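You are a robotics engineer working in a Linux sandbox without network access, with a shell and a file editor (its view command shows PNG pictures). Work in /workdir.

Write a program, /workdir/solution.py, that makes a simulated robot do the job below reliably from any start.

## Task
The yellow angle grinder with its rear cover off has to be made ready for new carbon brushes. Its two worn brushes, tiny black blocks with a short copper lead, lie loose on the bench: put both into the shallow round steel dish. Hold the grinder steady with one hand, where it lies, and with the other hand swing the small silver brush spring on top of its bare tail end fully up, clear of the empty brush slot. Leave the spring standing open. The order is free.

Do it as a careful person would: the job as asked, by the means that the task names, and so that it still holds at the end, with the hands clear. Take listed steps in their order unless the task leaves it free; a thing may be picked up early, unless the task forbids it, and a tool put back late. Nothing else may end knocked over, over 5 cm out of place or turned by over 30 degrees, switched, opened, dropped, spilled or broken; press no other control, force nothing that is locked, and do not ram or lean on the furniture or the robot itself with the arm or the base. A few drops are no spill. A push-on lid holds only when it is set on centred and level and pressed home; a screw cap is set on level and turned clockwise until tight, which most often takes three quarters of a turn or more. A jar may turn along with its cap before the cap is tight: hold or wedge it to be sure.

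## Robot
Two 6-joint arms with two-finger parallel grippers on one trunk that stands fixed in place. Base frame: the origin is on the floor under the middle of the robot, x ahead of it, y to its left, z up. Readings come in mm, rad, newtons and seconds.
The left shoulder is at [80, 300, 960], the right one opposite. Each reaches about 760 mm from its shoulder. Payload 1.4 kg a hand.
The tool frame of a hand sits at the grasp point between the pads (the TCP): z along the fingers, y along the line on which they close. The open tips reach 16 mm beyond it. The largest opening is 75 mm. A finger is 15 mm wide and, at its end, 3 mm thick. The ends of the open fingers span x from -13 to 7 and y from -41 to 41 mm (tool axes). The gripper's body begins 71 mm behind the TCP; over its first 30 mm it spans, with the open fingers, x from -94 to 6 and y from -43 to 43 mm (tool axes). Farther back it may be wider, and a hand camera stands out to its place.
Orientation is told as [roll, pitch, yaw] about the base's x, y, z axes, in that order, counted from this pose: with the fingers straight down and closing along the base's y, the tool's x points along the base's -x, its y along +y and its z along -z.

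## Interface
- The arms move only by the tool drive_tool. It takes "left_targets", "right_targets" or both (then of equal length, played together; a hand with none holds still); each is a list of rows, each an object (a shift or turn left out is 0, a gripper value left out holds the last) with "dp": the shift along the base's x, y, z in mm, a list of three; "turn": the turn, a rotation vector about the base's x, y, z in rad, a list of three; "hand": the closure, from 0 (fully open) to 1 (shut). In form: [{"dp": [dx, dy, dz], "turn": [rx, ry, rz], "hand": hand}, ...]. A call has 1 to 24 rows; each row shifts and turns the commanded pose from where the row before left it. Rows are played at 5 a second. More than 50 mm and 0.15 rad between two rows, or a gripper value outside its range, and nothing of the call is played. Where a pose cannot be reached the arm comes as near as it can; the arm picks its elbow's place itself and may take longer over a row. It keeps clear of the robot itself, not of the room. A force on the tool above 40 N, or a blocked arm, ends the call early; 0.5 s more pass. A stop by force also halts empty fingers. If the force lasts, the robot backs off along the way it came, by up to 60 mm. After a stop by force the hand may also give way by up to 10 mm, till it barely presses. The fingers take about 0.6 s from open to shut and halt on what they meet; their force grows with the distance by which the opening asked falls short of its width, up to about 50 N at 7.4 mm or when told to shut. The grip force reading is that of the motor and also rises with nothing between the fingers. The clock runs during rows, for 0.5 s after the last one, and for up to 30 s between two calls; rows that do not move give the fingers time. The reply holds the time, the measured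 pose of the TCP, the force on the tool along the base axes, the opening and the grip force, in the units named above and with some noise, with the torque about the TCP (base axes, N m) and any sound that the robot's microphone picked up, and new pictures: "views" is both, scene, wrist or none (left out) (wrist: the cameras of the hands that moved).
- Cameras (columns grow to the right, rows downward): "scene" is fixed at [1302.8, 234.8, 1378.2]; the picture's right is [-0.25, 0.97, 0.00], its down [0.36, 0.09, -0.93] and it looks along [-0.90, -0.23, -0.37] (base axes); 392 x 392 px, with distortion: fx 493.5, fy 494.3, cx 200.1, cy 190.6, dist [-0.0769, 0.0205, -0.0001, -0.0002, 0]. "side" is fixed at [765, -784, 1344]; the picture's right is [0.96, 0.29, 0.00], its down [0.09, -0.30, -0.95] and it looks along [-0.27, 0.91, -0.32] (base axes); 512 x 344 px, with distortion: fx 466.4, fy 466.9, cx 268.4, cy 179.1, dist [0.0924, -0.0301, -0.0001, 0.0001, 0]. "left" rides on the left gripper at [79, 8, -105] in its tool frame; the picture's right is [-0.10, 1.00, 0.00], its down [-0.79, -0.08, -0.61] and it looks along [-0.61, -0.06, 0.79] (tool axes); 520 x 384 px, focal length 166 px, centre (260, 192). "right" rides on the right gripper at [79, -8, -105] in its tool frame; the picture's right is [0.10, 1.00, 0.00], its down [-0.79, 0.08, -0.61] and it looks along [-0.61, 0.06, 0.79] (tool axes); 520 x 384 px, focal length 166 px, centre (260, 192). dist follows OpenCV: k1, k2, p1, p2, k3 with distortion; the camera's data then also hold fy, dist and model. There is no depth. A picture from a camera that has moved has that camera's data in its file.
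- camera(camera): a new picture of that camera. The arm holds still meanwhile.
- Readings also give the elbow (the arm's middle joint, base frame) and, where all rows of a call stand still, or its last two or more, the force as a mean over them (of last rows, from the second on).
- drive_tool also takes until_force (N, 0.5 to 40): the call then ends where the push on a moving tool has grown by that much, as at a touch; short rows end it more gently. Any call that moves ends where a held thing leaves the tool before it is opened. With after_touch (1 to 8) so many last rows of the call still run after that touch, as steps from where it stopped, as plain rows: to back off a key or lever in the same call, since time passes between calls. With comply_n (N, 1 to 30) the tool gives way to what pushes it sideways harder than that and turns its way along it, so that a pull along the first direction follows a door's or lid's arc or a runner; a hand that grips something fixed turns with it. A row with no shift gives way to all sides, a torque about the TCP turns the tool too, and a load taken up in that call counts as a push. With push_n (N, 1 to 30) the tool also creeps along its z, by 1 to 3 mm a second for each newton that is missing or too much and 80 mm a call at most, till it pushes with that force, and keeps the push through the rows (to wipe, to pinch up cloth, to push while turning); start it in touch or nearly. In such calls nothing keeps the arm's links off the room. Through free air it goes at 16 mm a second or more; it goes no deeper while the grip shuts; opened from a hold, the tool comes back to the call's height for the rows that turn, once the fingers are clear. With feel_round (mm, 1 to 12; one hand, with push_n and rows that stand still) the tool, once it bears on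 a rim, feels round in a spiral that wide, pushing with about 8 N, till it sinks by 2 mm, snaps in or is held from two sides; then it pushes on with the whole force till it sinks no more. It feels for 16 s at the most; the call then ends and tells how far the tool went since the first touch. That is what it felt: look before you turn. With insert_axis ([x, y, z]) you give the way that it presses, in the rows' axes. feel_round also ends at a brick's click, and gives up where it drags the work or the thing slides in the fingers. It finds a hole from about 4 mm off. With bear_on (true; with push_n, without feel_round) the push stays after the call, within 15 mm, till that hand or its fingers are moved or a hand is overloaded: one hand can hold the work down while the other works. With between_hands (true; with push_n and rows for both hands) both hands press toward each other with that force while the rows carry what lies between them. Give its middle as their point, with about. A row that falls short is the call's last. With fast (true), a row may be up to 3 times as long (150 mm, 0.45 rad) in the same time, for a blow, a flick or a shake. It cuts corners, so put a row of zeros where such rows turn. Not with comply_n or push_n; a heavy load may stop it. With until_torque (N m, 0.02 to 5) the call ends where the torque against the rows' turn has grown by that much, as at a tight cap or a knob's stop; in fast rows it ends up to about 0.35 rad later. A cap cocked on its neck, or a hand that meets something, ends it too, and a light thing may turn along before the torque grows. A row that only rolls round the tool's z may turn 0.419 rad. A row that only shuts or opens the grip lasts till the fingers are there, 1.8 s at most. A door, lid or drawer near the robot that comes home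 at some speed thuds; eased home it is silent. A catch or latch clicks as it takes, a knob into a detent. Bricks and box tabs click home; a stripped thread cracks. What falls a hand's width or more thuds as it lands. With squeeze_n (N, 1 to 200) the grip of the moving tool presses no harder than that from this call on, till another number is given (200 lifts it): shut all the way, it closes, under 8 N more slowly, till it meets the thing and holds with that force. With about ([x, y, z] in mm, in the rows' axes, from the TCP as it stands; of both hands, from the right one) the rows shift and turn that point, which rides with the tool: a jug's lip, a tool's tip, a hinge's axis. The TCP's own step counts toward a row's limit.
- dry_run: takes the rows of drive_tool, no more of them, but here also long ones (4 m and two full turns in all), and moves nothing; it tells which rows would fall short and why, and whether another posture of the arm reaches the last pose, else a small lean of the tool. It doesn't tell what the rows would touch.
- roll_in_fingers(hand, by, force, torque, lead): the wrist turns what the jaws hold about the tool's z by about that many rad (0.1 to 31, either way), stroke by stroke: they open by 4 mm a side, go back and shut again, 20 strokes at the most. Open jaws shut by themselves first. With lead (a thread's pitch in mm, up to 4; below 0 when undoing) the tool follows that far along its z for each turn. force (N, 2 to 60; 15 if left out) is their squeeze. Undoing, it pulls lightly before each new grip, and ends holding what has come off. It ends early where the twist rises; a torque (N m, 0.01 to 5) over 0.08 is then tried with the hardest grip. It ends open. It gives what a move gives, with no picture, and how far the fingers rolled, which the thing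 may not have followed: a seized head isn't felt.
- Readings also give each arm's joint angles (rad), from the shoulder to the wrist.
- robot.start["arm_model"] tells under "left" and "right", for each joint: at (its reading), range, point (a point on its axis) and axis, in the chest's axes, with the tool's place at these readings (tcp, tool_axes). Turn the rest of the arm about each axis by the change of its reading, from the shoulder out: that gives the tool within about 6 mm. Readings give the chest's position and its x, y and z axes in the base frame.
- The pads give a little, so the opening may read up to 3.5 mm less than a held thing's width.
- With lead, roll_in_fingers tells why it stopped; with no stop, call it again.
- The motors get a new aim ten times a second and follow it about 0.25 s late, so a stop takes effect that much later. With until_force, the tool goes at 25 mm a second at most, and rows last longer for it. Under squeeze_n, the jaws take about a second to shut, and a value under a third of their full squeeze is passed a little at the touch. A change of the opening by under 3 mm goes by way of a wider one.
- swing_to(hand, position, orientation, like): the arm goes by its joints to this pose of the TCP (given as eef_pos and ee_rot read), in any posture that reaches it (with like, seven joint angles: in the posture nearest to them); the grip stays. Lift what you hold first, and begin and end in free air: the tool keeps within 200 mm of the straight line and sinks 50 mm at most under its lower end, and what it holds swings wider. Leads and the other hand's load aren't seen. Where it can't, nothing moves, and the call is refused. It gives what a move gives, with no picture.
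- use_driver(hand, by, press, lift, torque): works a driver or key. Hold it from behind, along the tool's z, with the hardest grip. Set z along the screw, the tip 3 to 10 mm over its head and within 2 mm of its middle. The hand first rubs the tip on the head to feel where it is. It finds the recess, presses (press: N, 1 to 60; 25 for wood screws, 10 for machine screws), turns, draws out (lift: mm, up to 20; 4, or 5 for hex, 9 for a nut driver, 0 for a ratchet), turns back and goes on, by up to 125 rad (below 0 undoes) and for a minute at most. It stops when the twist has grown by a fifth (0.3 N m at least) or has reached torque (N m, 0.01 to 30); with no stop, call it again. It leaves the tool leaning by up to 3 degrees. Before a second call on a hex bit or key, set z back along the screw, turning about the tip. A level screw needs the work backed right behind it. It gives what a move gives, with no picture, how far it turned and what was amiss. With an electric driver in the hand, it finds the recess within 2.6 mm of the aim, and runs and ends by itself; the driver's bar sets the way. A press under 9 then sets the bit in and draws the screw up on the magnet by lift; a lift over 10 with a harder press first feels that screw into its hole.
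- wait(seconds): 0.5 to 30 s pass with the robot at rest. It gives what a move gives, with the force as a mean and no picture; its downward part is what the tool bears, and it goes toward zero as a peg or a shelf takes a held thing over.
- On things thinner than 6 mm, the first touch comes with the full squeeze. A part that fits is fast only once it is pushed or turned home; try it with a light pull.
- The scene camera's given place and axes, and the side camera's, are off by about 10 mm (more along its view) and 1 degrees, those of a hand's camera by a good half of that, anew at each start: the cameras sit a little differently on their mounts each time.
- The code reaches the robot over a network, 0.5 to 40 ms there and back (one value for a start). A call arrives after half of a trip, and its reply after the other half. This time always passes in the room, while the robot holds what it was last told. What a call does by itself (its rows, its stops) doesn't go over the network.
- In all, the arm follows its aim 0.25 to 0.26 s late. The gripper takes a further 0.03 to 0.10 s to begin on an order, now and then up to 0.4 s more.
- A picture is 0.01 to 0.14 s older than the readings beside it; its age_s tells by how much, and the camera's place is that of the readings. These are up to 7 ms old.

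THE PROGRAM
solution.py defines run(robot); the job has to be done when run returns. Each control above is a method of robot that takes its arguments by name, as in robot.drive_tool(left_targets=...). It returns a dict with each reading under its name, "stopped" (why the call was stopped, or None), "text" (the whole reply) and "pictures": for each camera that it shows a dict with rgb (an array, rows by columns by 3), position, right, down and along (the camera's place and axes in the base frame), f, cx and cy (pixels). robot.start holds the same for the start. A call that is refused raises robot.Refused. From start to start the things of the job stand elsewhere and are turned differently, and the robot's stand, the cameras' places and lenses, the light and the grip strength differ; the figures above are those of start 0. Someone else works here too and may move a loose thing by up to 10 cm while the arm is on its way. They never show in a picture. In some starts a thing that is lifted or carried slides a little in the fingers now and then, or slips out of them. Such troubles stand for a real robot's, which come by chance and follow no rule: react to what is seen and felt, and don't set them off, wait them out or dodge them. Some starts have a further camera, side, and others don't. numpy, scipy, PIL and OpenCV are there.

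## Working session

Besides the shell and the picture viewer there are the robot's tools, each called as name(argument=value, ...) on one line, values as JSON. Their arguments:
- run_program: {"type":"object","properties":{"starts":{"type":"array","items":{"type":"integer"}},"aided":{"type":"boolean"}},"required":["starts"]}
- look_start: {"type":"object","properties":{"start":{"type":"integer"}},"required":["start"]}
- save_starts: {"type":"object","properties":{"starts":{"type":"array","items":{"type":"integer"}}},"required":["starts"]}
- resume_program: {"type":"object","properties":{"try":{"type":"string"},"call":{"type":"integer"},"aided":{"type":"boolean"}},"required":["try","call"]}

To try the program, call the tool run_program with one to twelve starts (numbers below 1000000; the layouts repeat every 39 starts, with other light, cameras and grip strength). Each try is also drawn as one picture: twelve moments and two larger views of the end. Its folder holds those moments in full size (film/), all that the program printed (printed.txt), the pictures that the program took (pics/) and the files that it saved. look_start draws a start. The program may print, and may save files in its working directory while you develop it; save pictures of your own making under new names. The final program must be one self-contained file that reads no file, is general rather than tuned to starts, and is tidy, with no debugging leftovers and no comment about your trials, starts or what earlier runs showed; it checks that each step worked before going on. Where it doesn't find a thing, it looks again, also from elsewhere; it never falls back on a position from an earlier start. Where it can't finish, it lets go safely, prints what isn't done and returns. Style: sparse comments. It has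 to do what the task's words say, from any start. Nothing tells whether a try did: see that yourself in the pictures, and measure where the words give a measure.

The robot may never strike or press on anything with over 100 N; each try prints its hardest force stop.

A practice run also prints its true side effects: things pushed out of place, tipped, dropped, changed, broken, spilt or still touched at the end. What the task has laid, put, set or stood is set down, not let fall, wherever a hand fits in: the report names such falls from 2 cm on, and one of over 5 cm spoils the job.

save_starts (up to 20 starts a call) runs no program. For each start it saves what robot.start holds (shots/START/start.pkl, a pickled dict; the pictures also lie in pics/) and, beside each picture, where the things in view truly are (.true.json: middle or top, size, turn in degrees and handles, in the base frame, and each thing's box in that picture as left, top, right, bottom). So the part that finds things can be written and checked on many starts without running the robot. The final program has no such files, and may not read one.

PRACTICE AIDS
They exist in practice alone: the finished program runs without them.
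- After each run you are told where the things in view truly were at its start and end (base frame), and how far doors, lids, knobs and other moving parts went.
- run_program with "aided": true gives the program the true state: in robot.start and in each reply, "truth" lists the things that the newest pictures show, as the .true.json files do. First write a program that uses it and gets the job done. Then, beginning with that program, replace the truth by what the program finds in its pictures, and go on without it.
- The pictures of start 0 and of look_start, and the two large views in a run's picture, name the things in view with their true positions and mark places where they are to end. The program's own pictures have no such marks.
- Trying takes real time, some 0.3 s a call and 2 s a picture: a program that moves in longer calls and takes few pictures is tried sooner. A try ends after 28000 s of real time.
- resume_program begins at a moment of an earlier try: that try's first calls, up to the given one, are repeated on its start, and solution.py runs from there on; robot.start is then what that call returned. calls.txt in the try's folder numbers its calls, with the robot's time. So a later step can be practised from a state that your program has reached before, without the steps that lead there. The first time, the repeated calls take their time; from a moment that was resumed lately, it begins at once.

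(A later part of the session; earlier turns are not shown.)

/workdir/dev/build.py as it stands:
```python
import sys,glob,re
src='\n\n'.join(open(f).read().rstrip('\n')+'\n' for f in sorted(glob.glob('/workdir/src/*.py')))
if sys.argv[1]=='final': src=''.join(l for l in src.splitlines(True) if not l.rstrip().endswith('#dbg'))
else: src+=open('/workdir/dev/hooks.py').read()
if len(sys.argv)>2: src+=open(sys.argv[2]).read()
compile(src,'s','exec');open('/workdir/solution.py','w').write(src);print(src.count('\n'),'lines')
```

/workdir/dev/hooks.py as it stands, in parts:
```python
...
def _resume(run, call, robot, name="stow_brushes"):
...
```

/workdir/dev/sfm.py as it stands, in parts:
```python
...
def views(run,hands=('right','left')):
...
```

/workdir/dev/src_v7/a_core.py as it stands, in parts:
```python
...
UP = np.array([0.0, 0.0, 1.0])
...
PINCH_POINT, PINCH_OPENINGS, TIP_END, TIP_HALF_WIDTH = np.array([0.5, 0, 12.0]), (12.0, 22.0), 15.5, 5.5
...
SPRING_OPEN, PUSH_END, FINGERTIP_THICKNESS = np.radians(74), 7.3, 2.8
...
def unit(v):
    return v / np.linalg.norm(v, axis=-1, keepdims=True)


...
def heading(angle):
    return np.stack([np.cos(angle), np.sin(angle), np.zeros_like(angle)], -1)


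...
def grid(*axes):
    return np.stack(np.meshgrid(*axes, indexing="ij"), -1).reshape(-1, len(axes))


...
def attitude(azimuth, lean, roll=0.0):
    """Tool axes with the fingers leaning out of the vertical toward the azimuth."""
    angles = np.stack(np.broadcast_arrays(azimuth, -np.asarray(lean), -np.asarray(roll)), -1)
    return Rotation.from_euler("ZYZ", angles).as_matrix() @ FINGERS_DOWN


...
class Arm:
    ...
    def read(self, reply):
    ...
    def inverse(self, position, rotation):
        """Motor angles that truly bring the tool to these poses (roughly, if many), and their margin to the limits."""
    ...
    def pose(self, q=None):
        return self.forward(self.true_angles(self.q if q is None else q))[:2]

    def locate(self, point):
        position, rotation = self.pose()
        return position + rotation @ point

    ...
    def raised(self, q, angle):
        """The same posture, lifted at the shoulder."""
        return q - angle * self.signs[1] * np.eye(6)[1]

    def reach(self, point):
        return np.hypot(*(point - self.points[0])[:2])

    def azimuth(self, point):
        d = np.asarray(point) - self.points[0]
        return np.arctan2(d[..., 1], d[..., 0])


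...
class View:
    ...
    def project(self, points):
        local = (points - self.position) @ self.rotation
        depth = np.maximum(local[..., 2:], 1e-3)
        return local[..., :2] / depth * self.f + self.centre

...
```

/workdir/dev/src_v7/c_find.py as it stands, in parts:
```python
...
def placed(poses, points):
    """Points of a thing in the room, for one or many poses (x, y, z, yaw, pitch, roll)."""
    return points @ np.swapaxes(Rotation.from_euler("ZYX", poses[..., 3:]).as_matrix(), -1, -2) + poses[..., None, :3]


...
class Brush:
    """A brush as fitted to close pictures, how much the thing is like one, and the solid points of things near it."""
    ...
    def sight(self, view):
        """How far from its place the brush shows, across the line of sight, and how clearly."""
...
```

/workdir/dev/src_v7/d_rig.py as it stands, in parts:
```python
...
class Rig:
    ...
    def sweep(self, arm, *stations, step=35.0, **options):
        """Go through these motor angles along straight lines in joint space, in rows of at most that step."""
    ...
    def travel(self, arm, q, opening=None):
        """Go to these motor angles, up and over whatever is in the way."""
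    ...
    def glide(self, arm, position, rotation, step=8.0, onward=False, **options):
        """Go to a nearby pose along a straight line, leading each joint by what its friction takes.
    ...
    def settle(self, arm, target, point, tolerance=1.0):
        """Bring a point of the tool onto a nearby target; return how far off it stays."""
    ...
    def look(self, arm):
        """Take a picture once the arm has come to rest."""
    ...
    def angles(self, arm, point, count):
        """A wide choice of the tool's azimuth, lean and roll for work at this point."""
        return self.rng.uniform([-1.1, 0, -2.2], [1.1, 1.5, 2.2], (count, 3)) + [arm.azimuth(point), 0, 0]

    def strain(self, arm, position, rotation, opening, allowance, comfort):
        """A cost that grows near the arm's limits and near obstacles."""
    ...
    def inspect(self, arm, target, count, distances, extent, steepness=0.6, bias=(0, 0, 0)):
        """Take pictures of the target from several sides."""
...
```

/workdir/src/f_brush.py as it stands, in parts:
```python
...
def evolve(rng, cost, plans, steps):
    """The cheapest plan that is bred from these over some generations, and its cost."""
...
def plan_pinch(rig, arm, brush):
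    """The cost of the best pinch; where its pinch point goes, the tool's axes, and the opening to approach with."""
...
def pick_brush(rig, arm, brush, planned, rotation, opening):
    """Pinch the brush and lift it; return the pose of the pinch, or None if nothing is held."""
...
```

View /workdir/dev/m1.png

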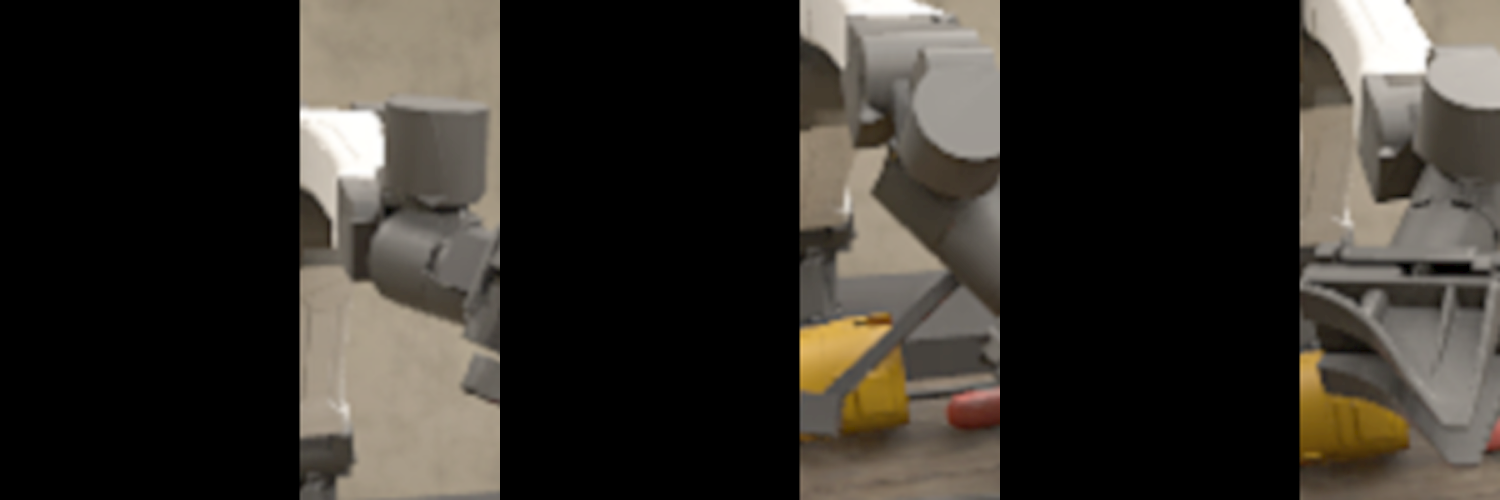

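```bash
cd /workdir; cat > dev/x_press.py <<'E'

def plan_press(rig, arm, point, opening, floor, q3=0.55):
    corners = grid([-94, 6], [-43, 43], [-68])
    def unpack(plans):
        rotation = attitude(*plans[:, :3].T)
        tip = np.sign(rotation[:, 2, 1:2]) * [0, -opening / 2 - FINGERTIP_THICKNESS, 0] + TIP_END * UP
        return point - np.einsum("nij,nj->ni", rotation, tip), rotation, tip
    def cost(plans):
        position, rotation, _ = unpack(plans)
        grounded = (1 - (position[:, 2] + (rotation[:, 2] @ corners.T).min(1) - floor) / 14).clip(0)
        q = arm.inverse(position, rotation)[0]
        return rig.strain(arm, position, rotation, opening, 18, 16) + 4 * grounded ** 2 + 3 * rotation[:, 2, 0] ** 2 + 2 * (plans[:, 1] - 0.75) ** 2 + 100 * (q3 - q[:, 2]).clip(0) ** 2
    best, least = evolve(rig.rng, cost, rig.angles(arm, point, 8000), [0.12, 0.08, 0.15])
    position, rotation, tip = (p[0] for p in unpack(best))
    print("press cost %.2f" % least, best.round(2).tolist(), "bend %.2f" % arm.inverse(position, rotation)[0][2])
    return position, rotation, tip

def _run(robot):
    rig = _resume("077_start365", 132, robot, "brush1"); arm = rig.right; room = rig.room
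    brush = Brush(rig.survey.views[-3:], np.array([790., -50, 932]), room.bench)
    point = placed(brush.pose, np.array([[-8.3, 0, -8.7]]))[0]
    print("brush", brush.pose, brush.floor, point, arm.reach(point))
    op = 30
    position, rotation, tip = plan_press(rig, arm, point, op, brush.floor)
    out = heading(arm.azimuth(point)); side = np.cross(UP, out); F = np.array([out, side, UP]).T
    def rep(t): print(t, (arm.locate(tip) - point) @ F, "F", arm.force @ F, np.degrees(arm.aim - arm.q))
    rig.travel(arm, arm.inverse(position + 30 * UP - 25 * out, rotation)[0], opening=op)
    rig.glide(arm, position + 8 * UP - 14 * out, rotation, step=3); rig.settle(arm, point + 8 * UP - 14 * out, tip, 3); rep("near")
    v = rig.look(arm); shift, c = brush.sight(v); print("sight", shift, c); vs = [v]
    point = point + shift; position = position + shift
    rig.glide(arm, position + 4 * UP + 1 * out, rotation, step=3, onward=True); rep("glide"); rig.settle(arm, point + 4 * UP + 1 * out, tip, 1.5); rep("over")
    vs.append(rig.look(arm))
    bow = np.radians(4) * arm.signs[3] * np.eye(6)[3]
    rig.sweep(arm, arm.aim + bow, step=3, rest=2); rep("pressed"); vs.append(rig.look(arm))
    lead = arm.aim - arm.inverse(position, rotation)[0]
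    for ks in ((4, 8, 12), (18, 24, 30), (36, 42, 48)):
        rig.sweep(arm, *(arm.inverse(position - k * out, rotation)[0] + lead for k in ks), step=4); rep("drag"); vs.append(rig.look(arm))
    rig.sweep(arm, arm.raised(arm.q, 0.06), step=10)
    show(vs, point)

def show(vs, c, half=35, n=260):
    ims = []
    for v in vs:
        z = unit(c - v.position); x = unit(np.cross(z, UP)); y = np.cross(z, x); t = np.linspace(-half, half, n)
        im = cv2.remap(v.rgb, v.project(c + t[None, :, None] * x + t[:, None, None] * y).astype(np.float32), None, cv2.INTER_CUBIC)[:, :, ::-1]
        ims.append((255 * (im / 255) ** .6).astype(np.uint8))
    cv2.imwrite("seq.png", np.hstack(ims))
def _finish(rec): print(open("dbg.txt").read())
E
python dev/build.py dev dev/x_press.py
```

```text
1792 lines
```

resume_program(try="077_start365", call=132)

```text
start 365: the program ran to its end; ended at 228 s after 23 calls; force stops 0; side effects: none; picture: runs/078_start365/film.png
truly, at the start (base frame, mm): worn carbon brush middle [787.0, -50.0, 927.0], turned 13.0 degrees; steel parts dish middle [720.0, 68.0, 941.0], turned 4.0 degrees; used carbon brush middle [700.0, -76.0, 927.0], turned -90.0 degrees; angle grinder middle [581.0, 182.0, 959.0], turned 0.0 degrees; worn grinding disc middle [580.0, 298.0, 938.0], turned -90.0 degrees; disc guard middle [590.0, 269.0, 940.0], turned to -0.0 degrees (shut -40.0, open 40.0); rear cover middle [580.0, -241.0, 950.0], turned 1.0 degrees; cover screw middle [569.0, -408.0, 923.0], turned -140.0 degrees; spindle lock button middle [570.0, 257.0, 1002.0], slid to -0.0 (shut 0.0, open 4.0); solder spool middle [559.0, 442.0, 938.0], turned -90.0 degrees; grinder switch middle [615.0, 171.0, 963.0], slid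 to -0.0 (shut 0.0, open 12.0); cross-head screwdriver middle [569.0, -63.0, 928.0], turned -66.0 degrees; grinder cord middle [679.0, -331.0, 929.0]; tape lock slider middle [649.0, 434.0, 937.0], slid to 0.0 (shut 0.0, open 6.0); tape hook middle [653.0, 448.0, 937.0], slid to -0.0 (shut 0.0, open 48.0); tape measure middle [685.0, 431.0, 937.0], turned -87.0 degrees
truly, at the end (base frame, mm): worn carbon brush middle [788.0, -50.0, 927.0], turned 13.0 degrees; steel parts dish middle [720.0, 68.0, 941.0], turned 4.0 degrees; used carbon brush middle [717.0, 61.0, 937.0], turned -75.0 degrees; angle grinder middle [581.0, 182.0, 959.0], turned 0.0 degrees; grinder plug middle [790.0, -109.0, 933.0], turned -70.0 degrees; cross-head screwdriver middle [569.0, -62.0, 928.0], turned -67.0 degrees; combination pliers handle middle [803.0, -216.0, 929.0], turned to 0.0 degrees (shut 0.0, open 32.0); spindle lock button middle [570.0, 257.0, 1002.0], slid to -0.0 (shut 0.0, open 4.0); pin spanner middle [869.0, 57.0, 924.0], turned -84.0 degrees; combination pliers middle [818.0, -243.0, 929.0], turned 178.0 degrees; worn grinding disc middle [580.0, 298.0, 938.0], turned -90.0 degrees; rear cover middle [580.0, -240.0, 950.0], turned 2.0 degrees; disc guard middle [590.0, 269.0, 940.0], turned to -0.0 degrees (shut -40.0, open 40.0); solder spool middle [559.0, 442.0, 938.0], turned -90.0 degrees; new grinding disc middle [975.0, 10.0, 921.0], turned -50.0 degrees; insulating tape middle [800.0, -320.0, 929.0], turned -90.0 degrees
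truly, parts that move: disc guard turns from -40 (shut) to 40 (open) degrees: -0 at the start, -0 to -0 on the way, -0 at the end; spindle lock button slides from 0 (shut) to 4 (open) mm: -0 at the start, -0 to -0 on the way, -0 at the end; grinder switch slides from 0 (shut) to 12 (open) mm: -0 at the start, -0 to -0 on the way, -0 at the end; tape lock slider slides from 0 (shut) to 6 (open) mm: 0 at the start, 0 to 0 on the way, 0 at the end; tape hook slides from 0 (shut) to 48 (open) mm: -0 at the start, -0 to -0 on the way, -0 at the end; spare switch rocker turns from -10 (shut) to 10 (open) degrees: -10 at the start, -10 to -10 on the way, -10 at the end; brush box flap turns from 0 (shut) to 130 (open) degrees: -0 at the start, -0 to -0 on the way, -0 at the end; combination pliers handle turns from 0 (shut) to 32 (open) degrees: 0 at the start, 0 to 0 on the way, 0 at the end
drags 0 leads 0 pinches 0 shut  releases 0 hold  pushes  watch 
[0.45 bulk 0.03 copper 0.26 block 1.00] gold 0.26 brush [791.8 -50.  928.5   0.2   0.    0. ] 916.8532388541377 [783.7 -51.9 919.8] 765.1470333578739
press cost 0.93 [[0.58, 1.17, -1.57]] bend 0.47
near [-12.9   0.8   9.9] F [-9.8  0.8  0.1] [-0.2  0.4  0.5 -0.1  0.2  0.5]
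sight [ 0.1 -0.2 -0.2] 1.5652653749500003
glide [ 0.3 -1.1  4.5] F [-14.   -1.    1.4] [-0.1 -0.4  2.  -0.4  0.3  0.7]
over [ 0.3 -1.1  4.5] F [-14.   -1.    1.4] [-0.1 -0.4  2.  -0.4  0.3  0.7]
pressed [-1.3 -1.2  0.1] F [-0.1 -0.6  0.5] [-0.2  0.5 -0.2  3.9  0.3  0.6]
drag [-11.9  -1.5  -4.3] F [9.1 0.8 1.8] [-0.1 -0.5  1.6  2.5  0.2  0.6]
drag [-28.1  -1.7  -4. ] F [9.2 0.  0.3] [-0.1 -0.7  2.1  2.1  0.3  0.6]
drag [-45.4  -1.9  -4.1] F [8.2 0.4 1.2] [-0.1 -0.6  1.6  2.6  0.3  0.6]
```

View /workdir/runs/078_start365/seq.png

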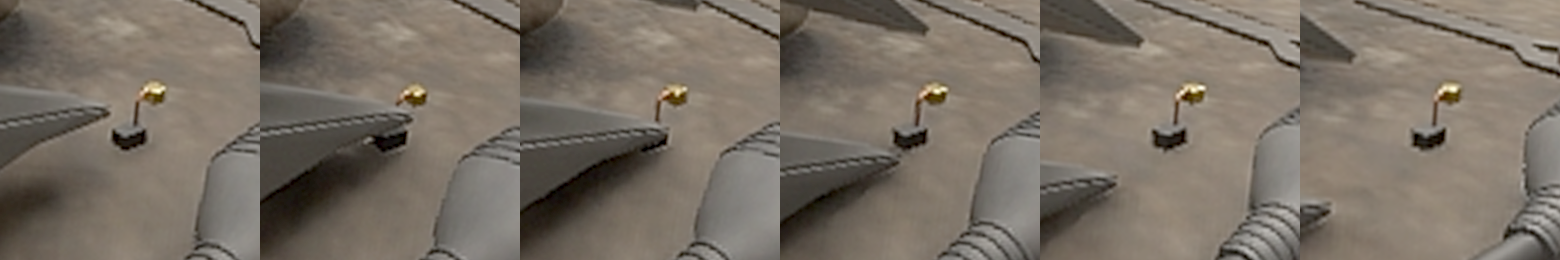

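```bash
cd /workdir; python - <<'E'
s=open('dev/x_press.py').read()
a=s.index('def _run');b=s.index('def show')
s=s[:a]+'''def _run(robot):
    rig = _resume("077_start365", 132, robot, "brush1"); arm = rig.right; room = rig.room
    brush = Brush(rig.survey.views[-3:], np.array([790., -50, 932]), room.bench)
    point = placed(brush.pose, np.array([[-7.0, 0, -12.7]]))[0]; point[2] = brush.floor + 0.5
    op = 30; way = 1
    out = heading(arm.azimuth(point)); side = np.cross(UP, out); F = np.array([out, side, UP]).T
    start = point - way * 18 * side
    position, rotation, tip = plan_press(rig, arm, start, op, brush.floor, 0.62)
    def rep(t): print(t, (arm.locate(tip) - point) @ F, "F", arm.force @ F, np.degrees(arm.aim - arm.q))
    rig.travel(arm, arm.inverse(position + 30 * UP - 25 * out, rotation)[0], opening=op)
    rig.glide(arm, position + 8 * UP - 14 * out, rotation, step=3); rig.settle(arm, start + 8 * UP - 14 * out, tip, 3); rep("near")
    v = rig.look(arm); shift, c = brush.sight(v); print("sight", shift, c); vs = [v]
    point = point + shift; position = position + shift; start = start + shift
    rig.glide(arm, position, rotation, step=3, onward=True); rep("glide"); rig.settle(arm, start, tip, 1.5); rep("over")
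    vs.append(rig.look(arm))
    swing = way * arm.signs[0] * np.eye(6)[0] / arm.reach(point)
    for k in (14, 6, 6, 14):
        rig.sweep(arm, arm.aim + k * swing, step=2); rep("swing"); vs.append(rig.look(arm))
    rig.sweep(arm, arm.raised(arm.q, 0.06), step=10)
    show(vs, point)
    views = rig.inspect(arm, brush.terminal, 3, (80, 260), 30)
    brush = Brush(views, brush.terminal, room.bench); print(brush.pose[:3], np.degrees(brush.pose[3:]), arm.reach(brush.terminal))
    cost, plan = plan_pinch(rig, arm, brush)
    print(pick_brush(rig, arm, brush, *plan) is not None)

'''+s[b:]
open('dev/x_spin.py','w').write(s)
E
python dev/build.py dev dev/x_spin.py
```

```text
1794 lines
```

resume_program(try="077_start365", call=132)

```text
start 365: the program ran to its end; ended at 284 s after 61 calls; force stops 0; side effects: none; picture: runs/079_start365/film.png
truly, at the start (base frame, mm): worn carbon brush middle [787.0, -50.0, 927.0], turned 13.0 degrees; steel parts dish middle [720.0, 68.0, 941.0], turned 4.0 degrees; used carbon brush middle [700.0, -76.0, 927.0], turned -90.0 degrees; angle grinder middle [581.0, 182.0, 959.0], turned 0.0 degrees; worn grinding disc middle [580.0, 298.0, 938.0], turned -90.0 degrees; disc guard middle [590.0, 269.0, 940.0], turned to -0.0 degrees (shut -40.0, open 40.0); rear cover middle [580.0, -241.0, 950.0], turned 1.0 degrees; cover screw middle [569.0, -408.0, 923.0], turned -140.0 degrees; spindle lock button middle [570.0, 257.0, 1002.0], slid to -0.0 (shut 0.0, open 4.0); solder spool middle [559.0, 442.0, 938.0], turned -90.0 degrees; grinder switch middle [615.0, 171.0, 963.0], slid to -0.0 (shut 0.0, open 12.0); cross-head screwdriver middle [569.0, -63.0, 928.0], turned -66.0 degrees; grinder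 cord middle [679.0, -331.0, 929.0]; tape lock slider middle [649.0, 434.0, 937.0], slid to 0.0 (shut 0.0, open 6.0); tape hook middle [653.0, 448.0, 937.0], slid to -0.0 (shut 0.0, open 48.0); tape measure middle [685.0, 431.0, 937.0], turned -87.0 degrees
truly, at the end (base frame, mm): worn carbon brush middle [799.0, -55.0, 923.0], turned 41.0 degrees; steel parts dish middle [720.0, 68.0, 941.0], turned 3.0 degrees; used carbon brush middle [717.0, 61.0, 937.0], turned -75.0 degrees; angle grinder middle [581.0, 182.0, 959.0], turned 0.0 degrees; grinder plug middle [790.0, -109.0, 933.0], turned -70.0 degrees; pin spanner middle [869.0, 57.0, 924.0], turned -84.0 degrees; combination pliers handle middle [803.0, -216.0, 929.0], turned to 0.0 degrees (shut 0.0, open 32.0); spindle lock button middle [570.0, 257.0, 1002.0], slid to -0.0 (shut 0.0, open 4.0); cross-head screwdriver middle [569.0, -62.0, 928.0], turned -67.0 degrees; guard clamp lever middle [559.0, 321.0, 955.0], turned to -0.0 degrees (shut 0.0, open 70.0); combination pliers middle [818.0, -243.0, 929.0], turned 178.0 degrees; worn grinding disc middle [580.0, 298.0, 938.0], turned -90.0 degrees; new grinding disc middle [975.0, 10.0, 921.0], turned -50.0 degrees; disc guard middle [590.0, 269.0, 940.0], turned to -0.0 degrees (shut -40.0, open 40.0); solder spool middle [559.0, 442.0, 938.0], turned -90.0 degrees; rear cover middle [580.0, -240.0, 950.0], turned 2.0 degrees
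truly, parts that move: disc guard turns from -40 (shut) to 40 (open) degrees: -0 at the start, -0 to -0 on the way, -0 at the end; spindle lock button slides from 0 (shut) to 4 (open) mm: -0 at the start, -0 to -0 on the way, -0 at the end; grinder switch slides from 0 (shut) to 12 (open) mm: -0 at the start, -0 to -0 on the way, -0 at the end; tape lock slider slides from 0 (shut) to 6 (open) mm: 0 at the start, 0 to 0 on the way, 0 at the end; tape hook slides from 0 (shut) to 48 (open) mm: -0 at the start, -0 to -0 on the way, -0 at the end; guard clamp lever turns from 0 (shut) to 70 (open) degrees: -0 at the start, -0 to -0 on the way, -0 at the end; combination pliers handle turns from 0 (shut) to 32 (open) degrees: 0 at the start, 0 to 0 on the way, 0 at the end; brush box flap turns from 0 (shut) to 130 (open) degrees: -0 at the start, -0 to -0 on the way, -0 at the end
drags 0 leads 0 pinches 1 shut 0.0 releases 0 hold  pushes  watch 
[0.45 bulk 0.03 copper 0.26 block 1.00] gold 0.26 press cost 1.95 [[0.56, 1.19, -1.57]] bend 0.53
near [-14.2 -18.9   6.7] F [-8.2  0.9  0.3] [-0.1  0.2  0.2  0.4  0.2  0.3]
sight [ 0.1 -0.1 -0.1] 1.370327400575791
glide [ -0.1 -19.5  -2.1] F [-8.5  0.2 -0.1] [-0.  -0.1  0.7  0.2  0.1  0.3]
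over [ -0.2 -18.2  -0.5] F [ 4.8 -0.8 -0.8] [ 0.3 -0.3  0.7  0.2  0.1  0.3]
swing [ 1.2 -5.9  3.3] F [ 1.  -0.5  0.1] [ 0.4 -1.2  3.1 -0.8  0.   0.3]
swing [ 2.4 -4.4  3.4] F [ 3.8 -0.9 -0.8] [ 0.5 -1.   2.1  0.5 -0.7  0.4]
swing [2.2 3.5 3.5] F [-1.8 -1.4  0.4] [ 0.5 -0.9  1.9  0.5 -0.3  0.3]
swing [-0.3 19.9  1.6] F [ 4.6 -0.3 -0.7] [ 0.3 -0.6  1.7 -0.6 -0.5  0.4]
[0.26 bulk 0.01 copper 0.24 block 1.00] gold 0.43 [794.4 -43.4 925.9] [10.7  0.   0. ] 778.0319907978412
pinch cost 0.72 lean 1.29 tilt -0.88 open 18 bend 0.50 gap 1.3 [5.6 1.1 3. ] others 0
sight [-0.2 -0.1 -0.8] 1.50 [-0.6  0.3 -0.4] 1.45 [-1.2  1.   0.2] [-0.6 -1.6 -0.9] shut 0.0 lifted 18.1
False
```

View /workdir/runs/079_start365/seq.png

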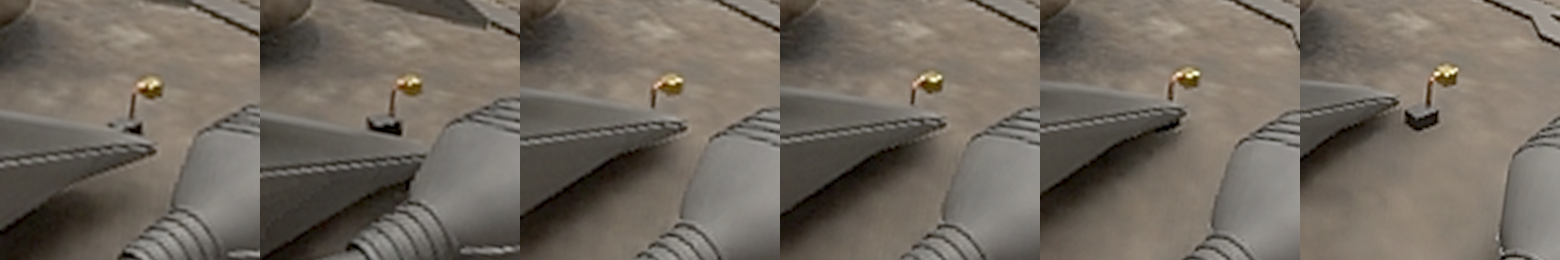

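```bash
cd /workdir; python - <<'E'
s=open('dev/x_spin.py').read()
s=s.replace("op = 30; way = 1","op = 65; way = 1")
s=s.replace("""    vs.append(rig.look(arm))
    swing""","""    rig.sweep(arm, arm.aim + np.radians(3) * arm.signs[3] * np.eye(6)[3], step=3); rep("bow")
    vs.append(rig.look(arm))
    swing""")
s=s.replace("    print(pick_brush(rig, arm, brush, *plan) is not None)","    if cost < .45: print(pick_brush(rig, arm, brush, *plan) is not None)")
open('dev/x_spin.py','w').write(s)
E
python dev/build.py dev dev/x_spin.py
```

```text
1795 lines
```

resume_program(try="077_start365", call=132)

```text
start 365: the program ran to its end; ended at 265 s after 49 calls; force stops 0; side effects: none; picture: runs/080_start365/film.png
truly, at the start (base frame, mm): worn carbon brush middle [787.0, -50.0, 927.0], turned 13.0 degrees; steel parts dish middle [720.0, 68.0, 941.0], turned 4.0 degrees; used carbon brush middle [700.0, -76.0, 927.0], turned -90.0 degrees; angle grinder middle [581.0, 182.0, 959.0], turned 0.0 degrees; worn grinding disc middle [580.0, 298.0, 938.0], turned -90.0 degrees; disc guard middle [590.0, 269.0, 940.0], turned to -0.0 degrees (shut -40.0, open 40.0); rear cover middle [580.0, -241.0, 950.0], turned 1.0 degrees; cover screw middle [569.0, -408.0, 923.0], turned -140.0 degrees; spindle lock button middle [570.0, 257.0, 1002.0], slid to -0.0 (shut 0.0, open 4.0); solder spool middle [559.0, 442.0, 938.0], turned -90.0 degrees; grinder switch middle [615.0, 171.0, 963.0], slid to -0.0 (shut 0.0, open 12.0); cross-head screwdriver middle [569.0, -63.0, 928.0], turned -66.0 degrees; grinder cord middle [679.0, -331.0, 929.0]; tape lock slider middle [649.0, 434.0, 937.0], slid to 0.0 (shut 0.0, open 6.0); tape hook middle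 [653.0, 448.0, 937.0], slid to -0.0 (shut 0.0, open 48.0); tape measure middle [685.0, 431.0, 937.0], turned -87.0 degrees
truly, at the end (base frame, mm): worn carbon brush middle [787.0, -48.0, 927.0], turned 9.0 degrees; steel parts dish middle [720.0, 68.0, 941.0], turned 4.0 degrees; used carbon brush middle [717.0, 61.0, 937.0], turned -75.0 degrees; angle grinder middle [581.0, 182.0, 959.0], turned 0.0 degrees; upper brush spring middle [583.0, 109.0, 973.0], turned to 0.0 degrees (shut 0.0, open 80.0); spindle lock button middle [570.0, 257.0, 1002.0], slid to -0.0 (shut 0.0, open 4.0); grinder plug middle [790.0, -109.0, 933.0], turned -70.0 degrees; guard clamp lever middle [559.0, 321.0, 955.0], turned to -0.0 degrees (shut 0.0, open 70.0); pin spanner middle [869.0, 57.0, 924.0], turned -84.0 degrees; worn grinding disc middle [580.0, 298.0, 938.0], turned -90.0 degrees; cross-head screwdriver middle [569.0, -62.0, 928.0], turned -67.0 degrees; disc guard middle [590.0, 269.0, 940.0], turned to -0.0 degrees (shut -40.0, open 40.0); grinder switch middle [615.0, 171.0, 963.0], slid to -0.0 (shut 0.0, open 12.0); solder spool middle [559.0, 442.0, 938.0], turned -90.0 degrees; combination pliers handle middle [803.0, -216.0, 929.0], turned to 0.0 degrees (shut 0.0, open 32.0); brush box flap middle [800.0, 225.0, 936.0], turned to -0.0 degrees (shut 0.0, open 130.0)
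truly, parts that move: disc guard turns from -40 (shut) to 40 (open) degrees: -0 at the start, -0 to -0 on the way, -0 at the end; spindle lock button slides from 0 (shut) to 4 (open) mm: -0 at the start, -0 to -0 on the way, -0 at the end; grinder switch slides from 0 (shut) to 12 (open) mm: -0 at the start, -0 to -0 on the way, -0 at the end; tape lock slider slides from 0 (shut) to 6 (open) mm: 0 at the start, 0 to 0 on the way, 0 at the end; tape hook slides from 0 (shut) to 48 (open) mm: -0 at the start, -0 to -0 on the way, -0 at the end; guard clamp lever turns from 0 (shut) to 70 (open) degrees: -0 at the start, -0 to -0 on the way, -0 at the end; combination pliers handle turns from 0 (shut) to 32 (open) degrees: 0 at the start, 0 to 0 on the way, 0 at the end; brush box flap turns from 0 (shut) to 130 (open) degrees: -0 at the start, -0 to -0 on the way, -0 at the end
drags 0 leads 0 pinches 1 shut  releases 0 hold  pushes  watch 
[0.45 bulk 0.03 copper 0.26 block 1.00] gold 0.26 press cost 0.64 [[0.51, 1.27, -1.6]] bend 0.65
near [-12.6 -17.8  10.1] F [-7.1  0.8  0.8] [-0.2  0.5  0.1  0.6  0.3  0.2]
sight [ 0.4 -0.3 -0.2] 1.3615889847278595
glide [  1.1 -17.8   3.4] F [-10.4   0.5   0.4] [-0.2  0.3  1.   0.2  0.4  0.1]
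over [ -0.3 -18.2   1.5] F [-8.8  0.7  1.3] [-0.2  0.4  2.2  1.6  0.4 -0.2]
bow [ -1.1 -18.3   0.3] F [ 6.1 -0.2  2.3] [-0.2  0.3  2.5  3.9  0.2 -0.8]
swing [ -1.5 -17.9   0.2] F [ 5.8 -0.9  2. ] [ 0.5  0.4  2.3  3.9 -0.  -0.7]
swing [ -1.5 -17.3   0.2] F [ 5.5 -1.5  3.2] [ 0.9  0.4  2.3  3.9 -0.1 -0.8]
swing [ -2.2 -17.1   0.4] F [ 2.4 -2.2  3.1] [ 1.2  0.7  1.9  4.  -0.5 -0.7]
swing [-2.9 -9.5  0.8] F [ 9.2 -3.3  3.3] [ 1.5  0.9  1.7  3.8 -1.2 -0.5]
[0.34 bulk 0.01 copper 0.35 block 1.00] gold 0.41 [792.2 -47.7 926.5] [9.1 0.  0. ] 774.5682055039978
pinch cost 0.63 lean 1.19 tilt -0.93 open 12 bend 0.45 gap 1.2 [ 3.6 -0.9  1. ] others 0
```

View /workdir/runs/080_start365/seq.png

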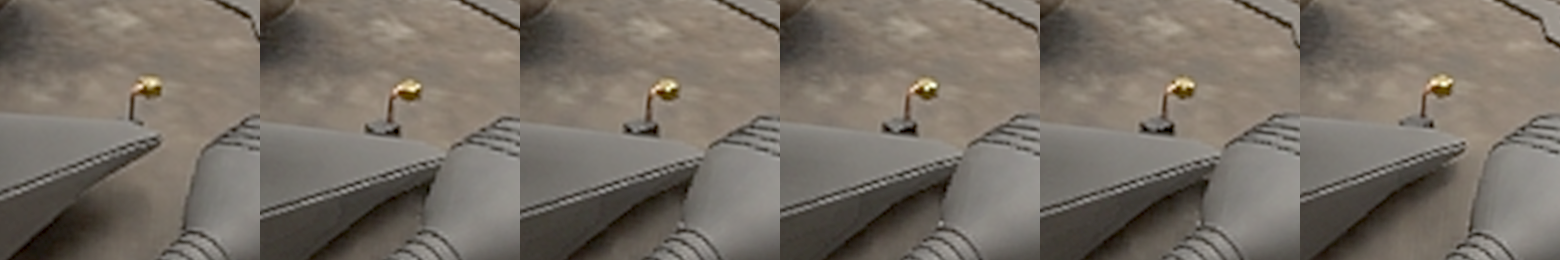

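```bash
cd /workdir; python - <<'E'
s=open('dev/x_press.py').read()
a=s.index('def _run');b=s.index('def show')
s=s[:a]+'''def _run(robot):
    rig = _resume(*RUN, robot, "brush1"); arm = rig.right; room = rig.room
    brush = Brush(rig.survey.views[-3:], np.array([790., -50, 932]), room.bench)
    point = brush.terminal.copy(); op = 65
    out = heading(arm.azimuth(point)); side = np.cross(UP, out); F = np.array([out, side, UP]).T
    start = point + 8 * out + 3 * UP
    position, rotation, tip = plan_press(rig, arm, start, op, brush.floor + 10, 0.47)
    def rep(t): print(t, (arm.locate(tip) - point) @ F, "F", arm.force @ F, np.degrees(arm.aim - arm.q))
    rig.travel(arm, arm.inverse(position + 30 * UP - 35 * out, rotation)[0], opening=op)
    rig.glide(arm, position + 10 * UP - 22 * out, rotation, step=3); rig.settle(arm, start + 10 * UP - 22 * out, tip, 3); rep("near")
    v = rig.look(arm); shift, c = brush.sight(v); print("sight", shift, c); vs = [v]
    point = point + shift; position = position + shift; start = start + shift
    rig.glide(arm, position + 4 * UP, rotation, step=3, onward=True); rep("glide")
    vs.append(rig.look(arm))
    bow = arm.signs[3] * np.eye(6)[3] / 240
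    for _ in range(10):
        high = (arm.locate(tip) - point)[2] - 1.2
        if high < 0: break
        rig.sweep(arm, arm.aim + bow * (0.6 * high + 0.7), step=3); rep("bow")
    vs.append(rig.look(arm))
    lead = arm.aim - arm.inverse(position, rotation)[0]
    for ks in ((4, 8, 12), (16, 20), (28, 36, 42)):
        rig.sweep(arm, *(arm.inverse(position - k * out, rotation)[0] + lead + bow * min(0.4 * k, 14) for k in ks), step=4); rep("drag"); vs.append(rig.look(arm))
    rig.sweep(arm, arm.raised(arm.q, 0.06), step=10)
    show(vs, point)
RUN = "077_start365", 132
'''+s[b:]
open('dev/x_hook.py','w').write(s)
E
python dev/build.py dev dev/x_hook.py
```

```text
1795 lines
```

resume_program(try="077_start365", call=132)

```text
start 365: the program ran to its end; ended at 231 s after 27 calls; force stops 0; side effects: none; picture: runs/081_start365/film.png
truly, at the start (base frame, mm): worn carbon brush middle [787.0, -50.0, 927.0], turned 13.0 degrees; steel parts dish middle [720.0, 68.0, 941.0], turned 4.0 degrees; used carbon brush middle [700.0, -76.0, 927.0], turned -90.0 degrees; angle grinder middle [581.0, 182.0, 959.0], turned 0.0 degrees; worn grinding disc middle [580.0, 298.0, 938.0], turned -90.0 degrees; disc guard middle [590.0, 269.0, 940.0], turned to -0.0 degrees (shut -40.0, open 40.0); rear cover middle [580.0, -241.0, 950.0], turned 1.0 degrees; cover screw middle [569.0, -408.0, 923.0], turned -140.0 degrees; spindle lock button middle [570.0, 257.0, 1002.0], slid to -0.0 (shut 0.0, open 4.0); solder spool middle [559.0, 442.0, 938.0], turned -90.0 degrees; grinder switch middle [615.0, 171.0, 963.0], slid to -0.0 (shut 0.0, open 12.0); cross-head screwdriver middle [569.0, -63.0, 928.0], turned -66.0 degrees; grinder cord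 middle [679.0, -331.0, 929.0]; tape lock slider middle [649.0, 434.0, 937.0], slid to 0.0 (shut 0.0, open 6.0); tape hook middle [653.0, 448.0, 937.0], slid to -0.0 (shut 0.0, open 48.0); tape measure middle [685.0, 431.0, 937.0], turned -87.0 degrees
truly, at the end (base frame, mm): worn carbon brush middle [779.0, -54.0, 927.0], turned 13.0 degrees; steel parts dish middle [720.0, 68.0, 941.0], turned 4.0 degrees; used carbon brush middle [717.0, 61.0, 937.0], turned -75.0 degrees; angle grinder middle [581.0, 182.0, 959.0], turned 0.0 degrees; grinder plug middle [790.0, -109.0, 933.0], turned -70.0 degrees; combination pliers handle middle [803.0, -216.0, 929.0], turned to 0.0 degrees (shut 0.0, open 32.0); spindle lock button middle [570.0, 257.0, 1002.0], slid to -0.0 (shut 0.0, open 4.0); pin spanner middle [869.0, 57.0, 924.0], turned -84.0 degrees; cross-head screwdriver middle [569.0, -62.0, 928.0], turned -67.0 degrees; guard clamp lever middle [559.0, 321.0, 955.0], turned to -0.0 degrees (shut 0.0, open 70.0); combination pliers middle [818.0, -243.0, 929.0], turned 178.0 degrees; worn grinding disc middle [580.0, 298.0, 938.0], turned -90.0 degrees; disc guard middle [590.0, 269.0, 940.0], turned to -0.0 degrees (shut -40.0, open 40.0); rear cover middle [580.0, -240.0, 950.0], turned 2.0 degrees; new grinding disc middle [975.0, 10.0, 921.0], turned -50.0 degrees; solder spool middle [559.0, 442.0, 938.0], turned -90.0 degrees
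truly, parts that move: disc guard turns from -40 (shut) to 40 (open) degrees: -0 at the start, -0 to -0 on the way, -0 at the end; spindle lock button slides from 0 (shut) to 4 (open) mm: -0 at the start, -0 to -0 on the way, -0 at the end; grinder switch slides from 0 (shut) to 12 (open) mm: -0 at the start, -0 to -0 on the way, -0 at the end; tape lock slider slides from 0 (shut) to 6 (open) mm: 0 at the start, 0 to 0 on the way, 0 at the end; tape hook slides from 0 (shut) to 48 (open) mm: -0 at the start, -0 to -0 on the way, -0 at the end; guard clamp lever turns from 0 (shut) to 70 (open) degrees: -0 at the start, -0 to -0 on the way, -0 at the end; combination pliers handle turns from 0 (shut) to 32 (open) degrees: 0 at the start, 0 to 0 on the way, 0 at the end
drags 0 leads 0 pinches 0 shut  releases 0 hold  pushes  watch 
[0.45 bulk 0.03 copper 0.26 block 1.00] gold 0.26 press cost 1.14 [[0.58, 1.38, -1.57]] bend 0.56
near [-12.9  -0.2  13.9] F [-8.3  0.7  0.7] [-0.2  0.5 -0.1  0.6  0.3  0.5]
sight [-0.1 -0.2 -0.4] 1.5056301351104464
glide [ 8.3 -0.9  7.6] F [-10.3   0.5   0.1] [-0.2  0.5 -0.2  0.9  0.1  0.7]
bow [ 6.5 -1.1  1.5] F [-9.6  0.3  0.6] [-0.2 -0.   1.  -0.2 -0.   0.3]
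bow [ 7.  -1.2  1.6] F [5.9 0.1 1. ] [-0.2 -0.2  1.2  0.3 -0.   0.3]
bow [ 6.9 -1.2  1.4] F [-1.9  0.3  0.6] [-0.2 -0.1  1.   0.6 -0.   0.3]
bow [ 5.9 -1.1  2.2] F [-6.5  0.5  0.7] [-0.1  0.   1.4 -0.3  0.1  0.3]
bow [ 6.  -1.2  1.7] F [1.6 0.7 1.9] [-0.1 -0.1  1.6 -0.1  0.1  0.3]
bow [ 7.6 -1.7  0.9] F [-6.1  0.3  0.6] [-0.1 -0.2  0.7  2.1  0.   0.3]
drag [-2.6 -1.7  1.7] F [10.1  0.1  0.6] [-0.1 -0.5  1.5  2.7  0.1  0.4]
drag [-12.6  -2.4  -3.9] F [8.3 0.2 0.3] [-0.2 -0.4  1.1  2.4 -0.1  0.4]
drag [-34.9  -1.9  -7.3] F [ 7.6 -0.5  0. ] [-0.  -0.4  1.4  2.5  0.1  0.1]
```

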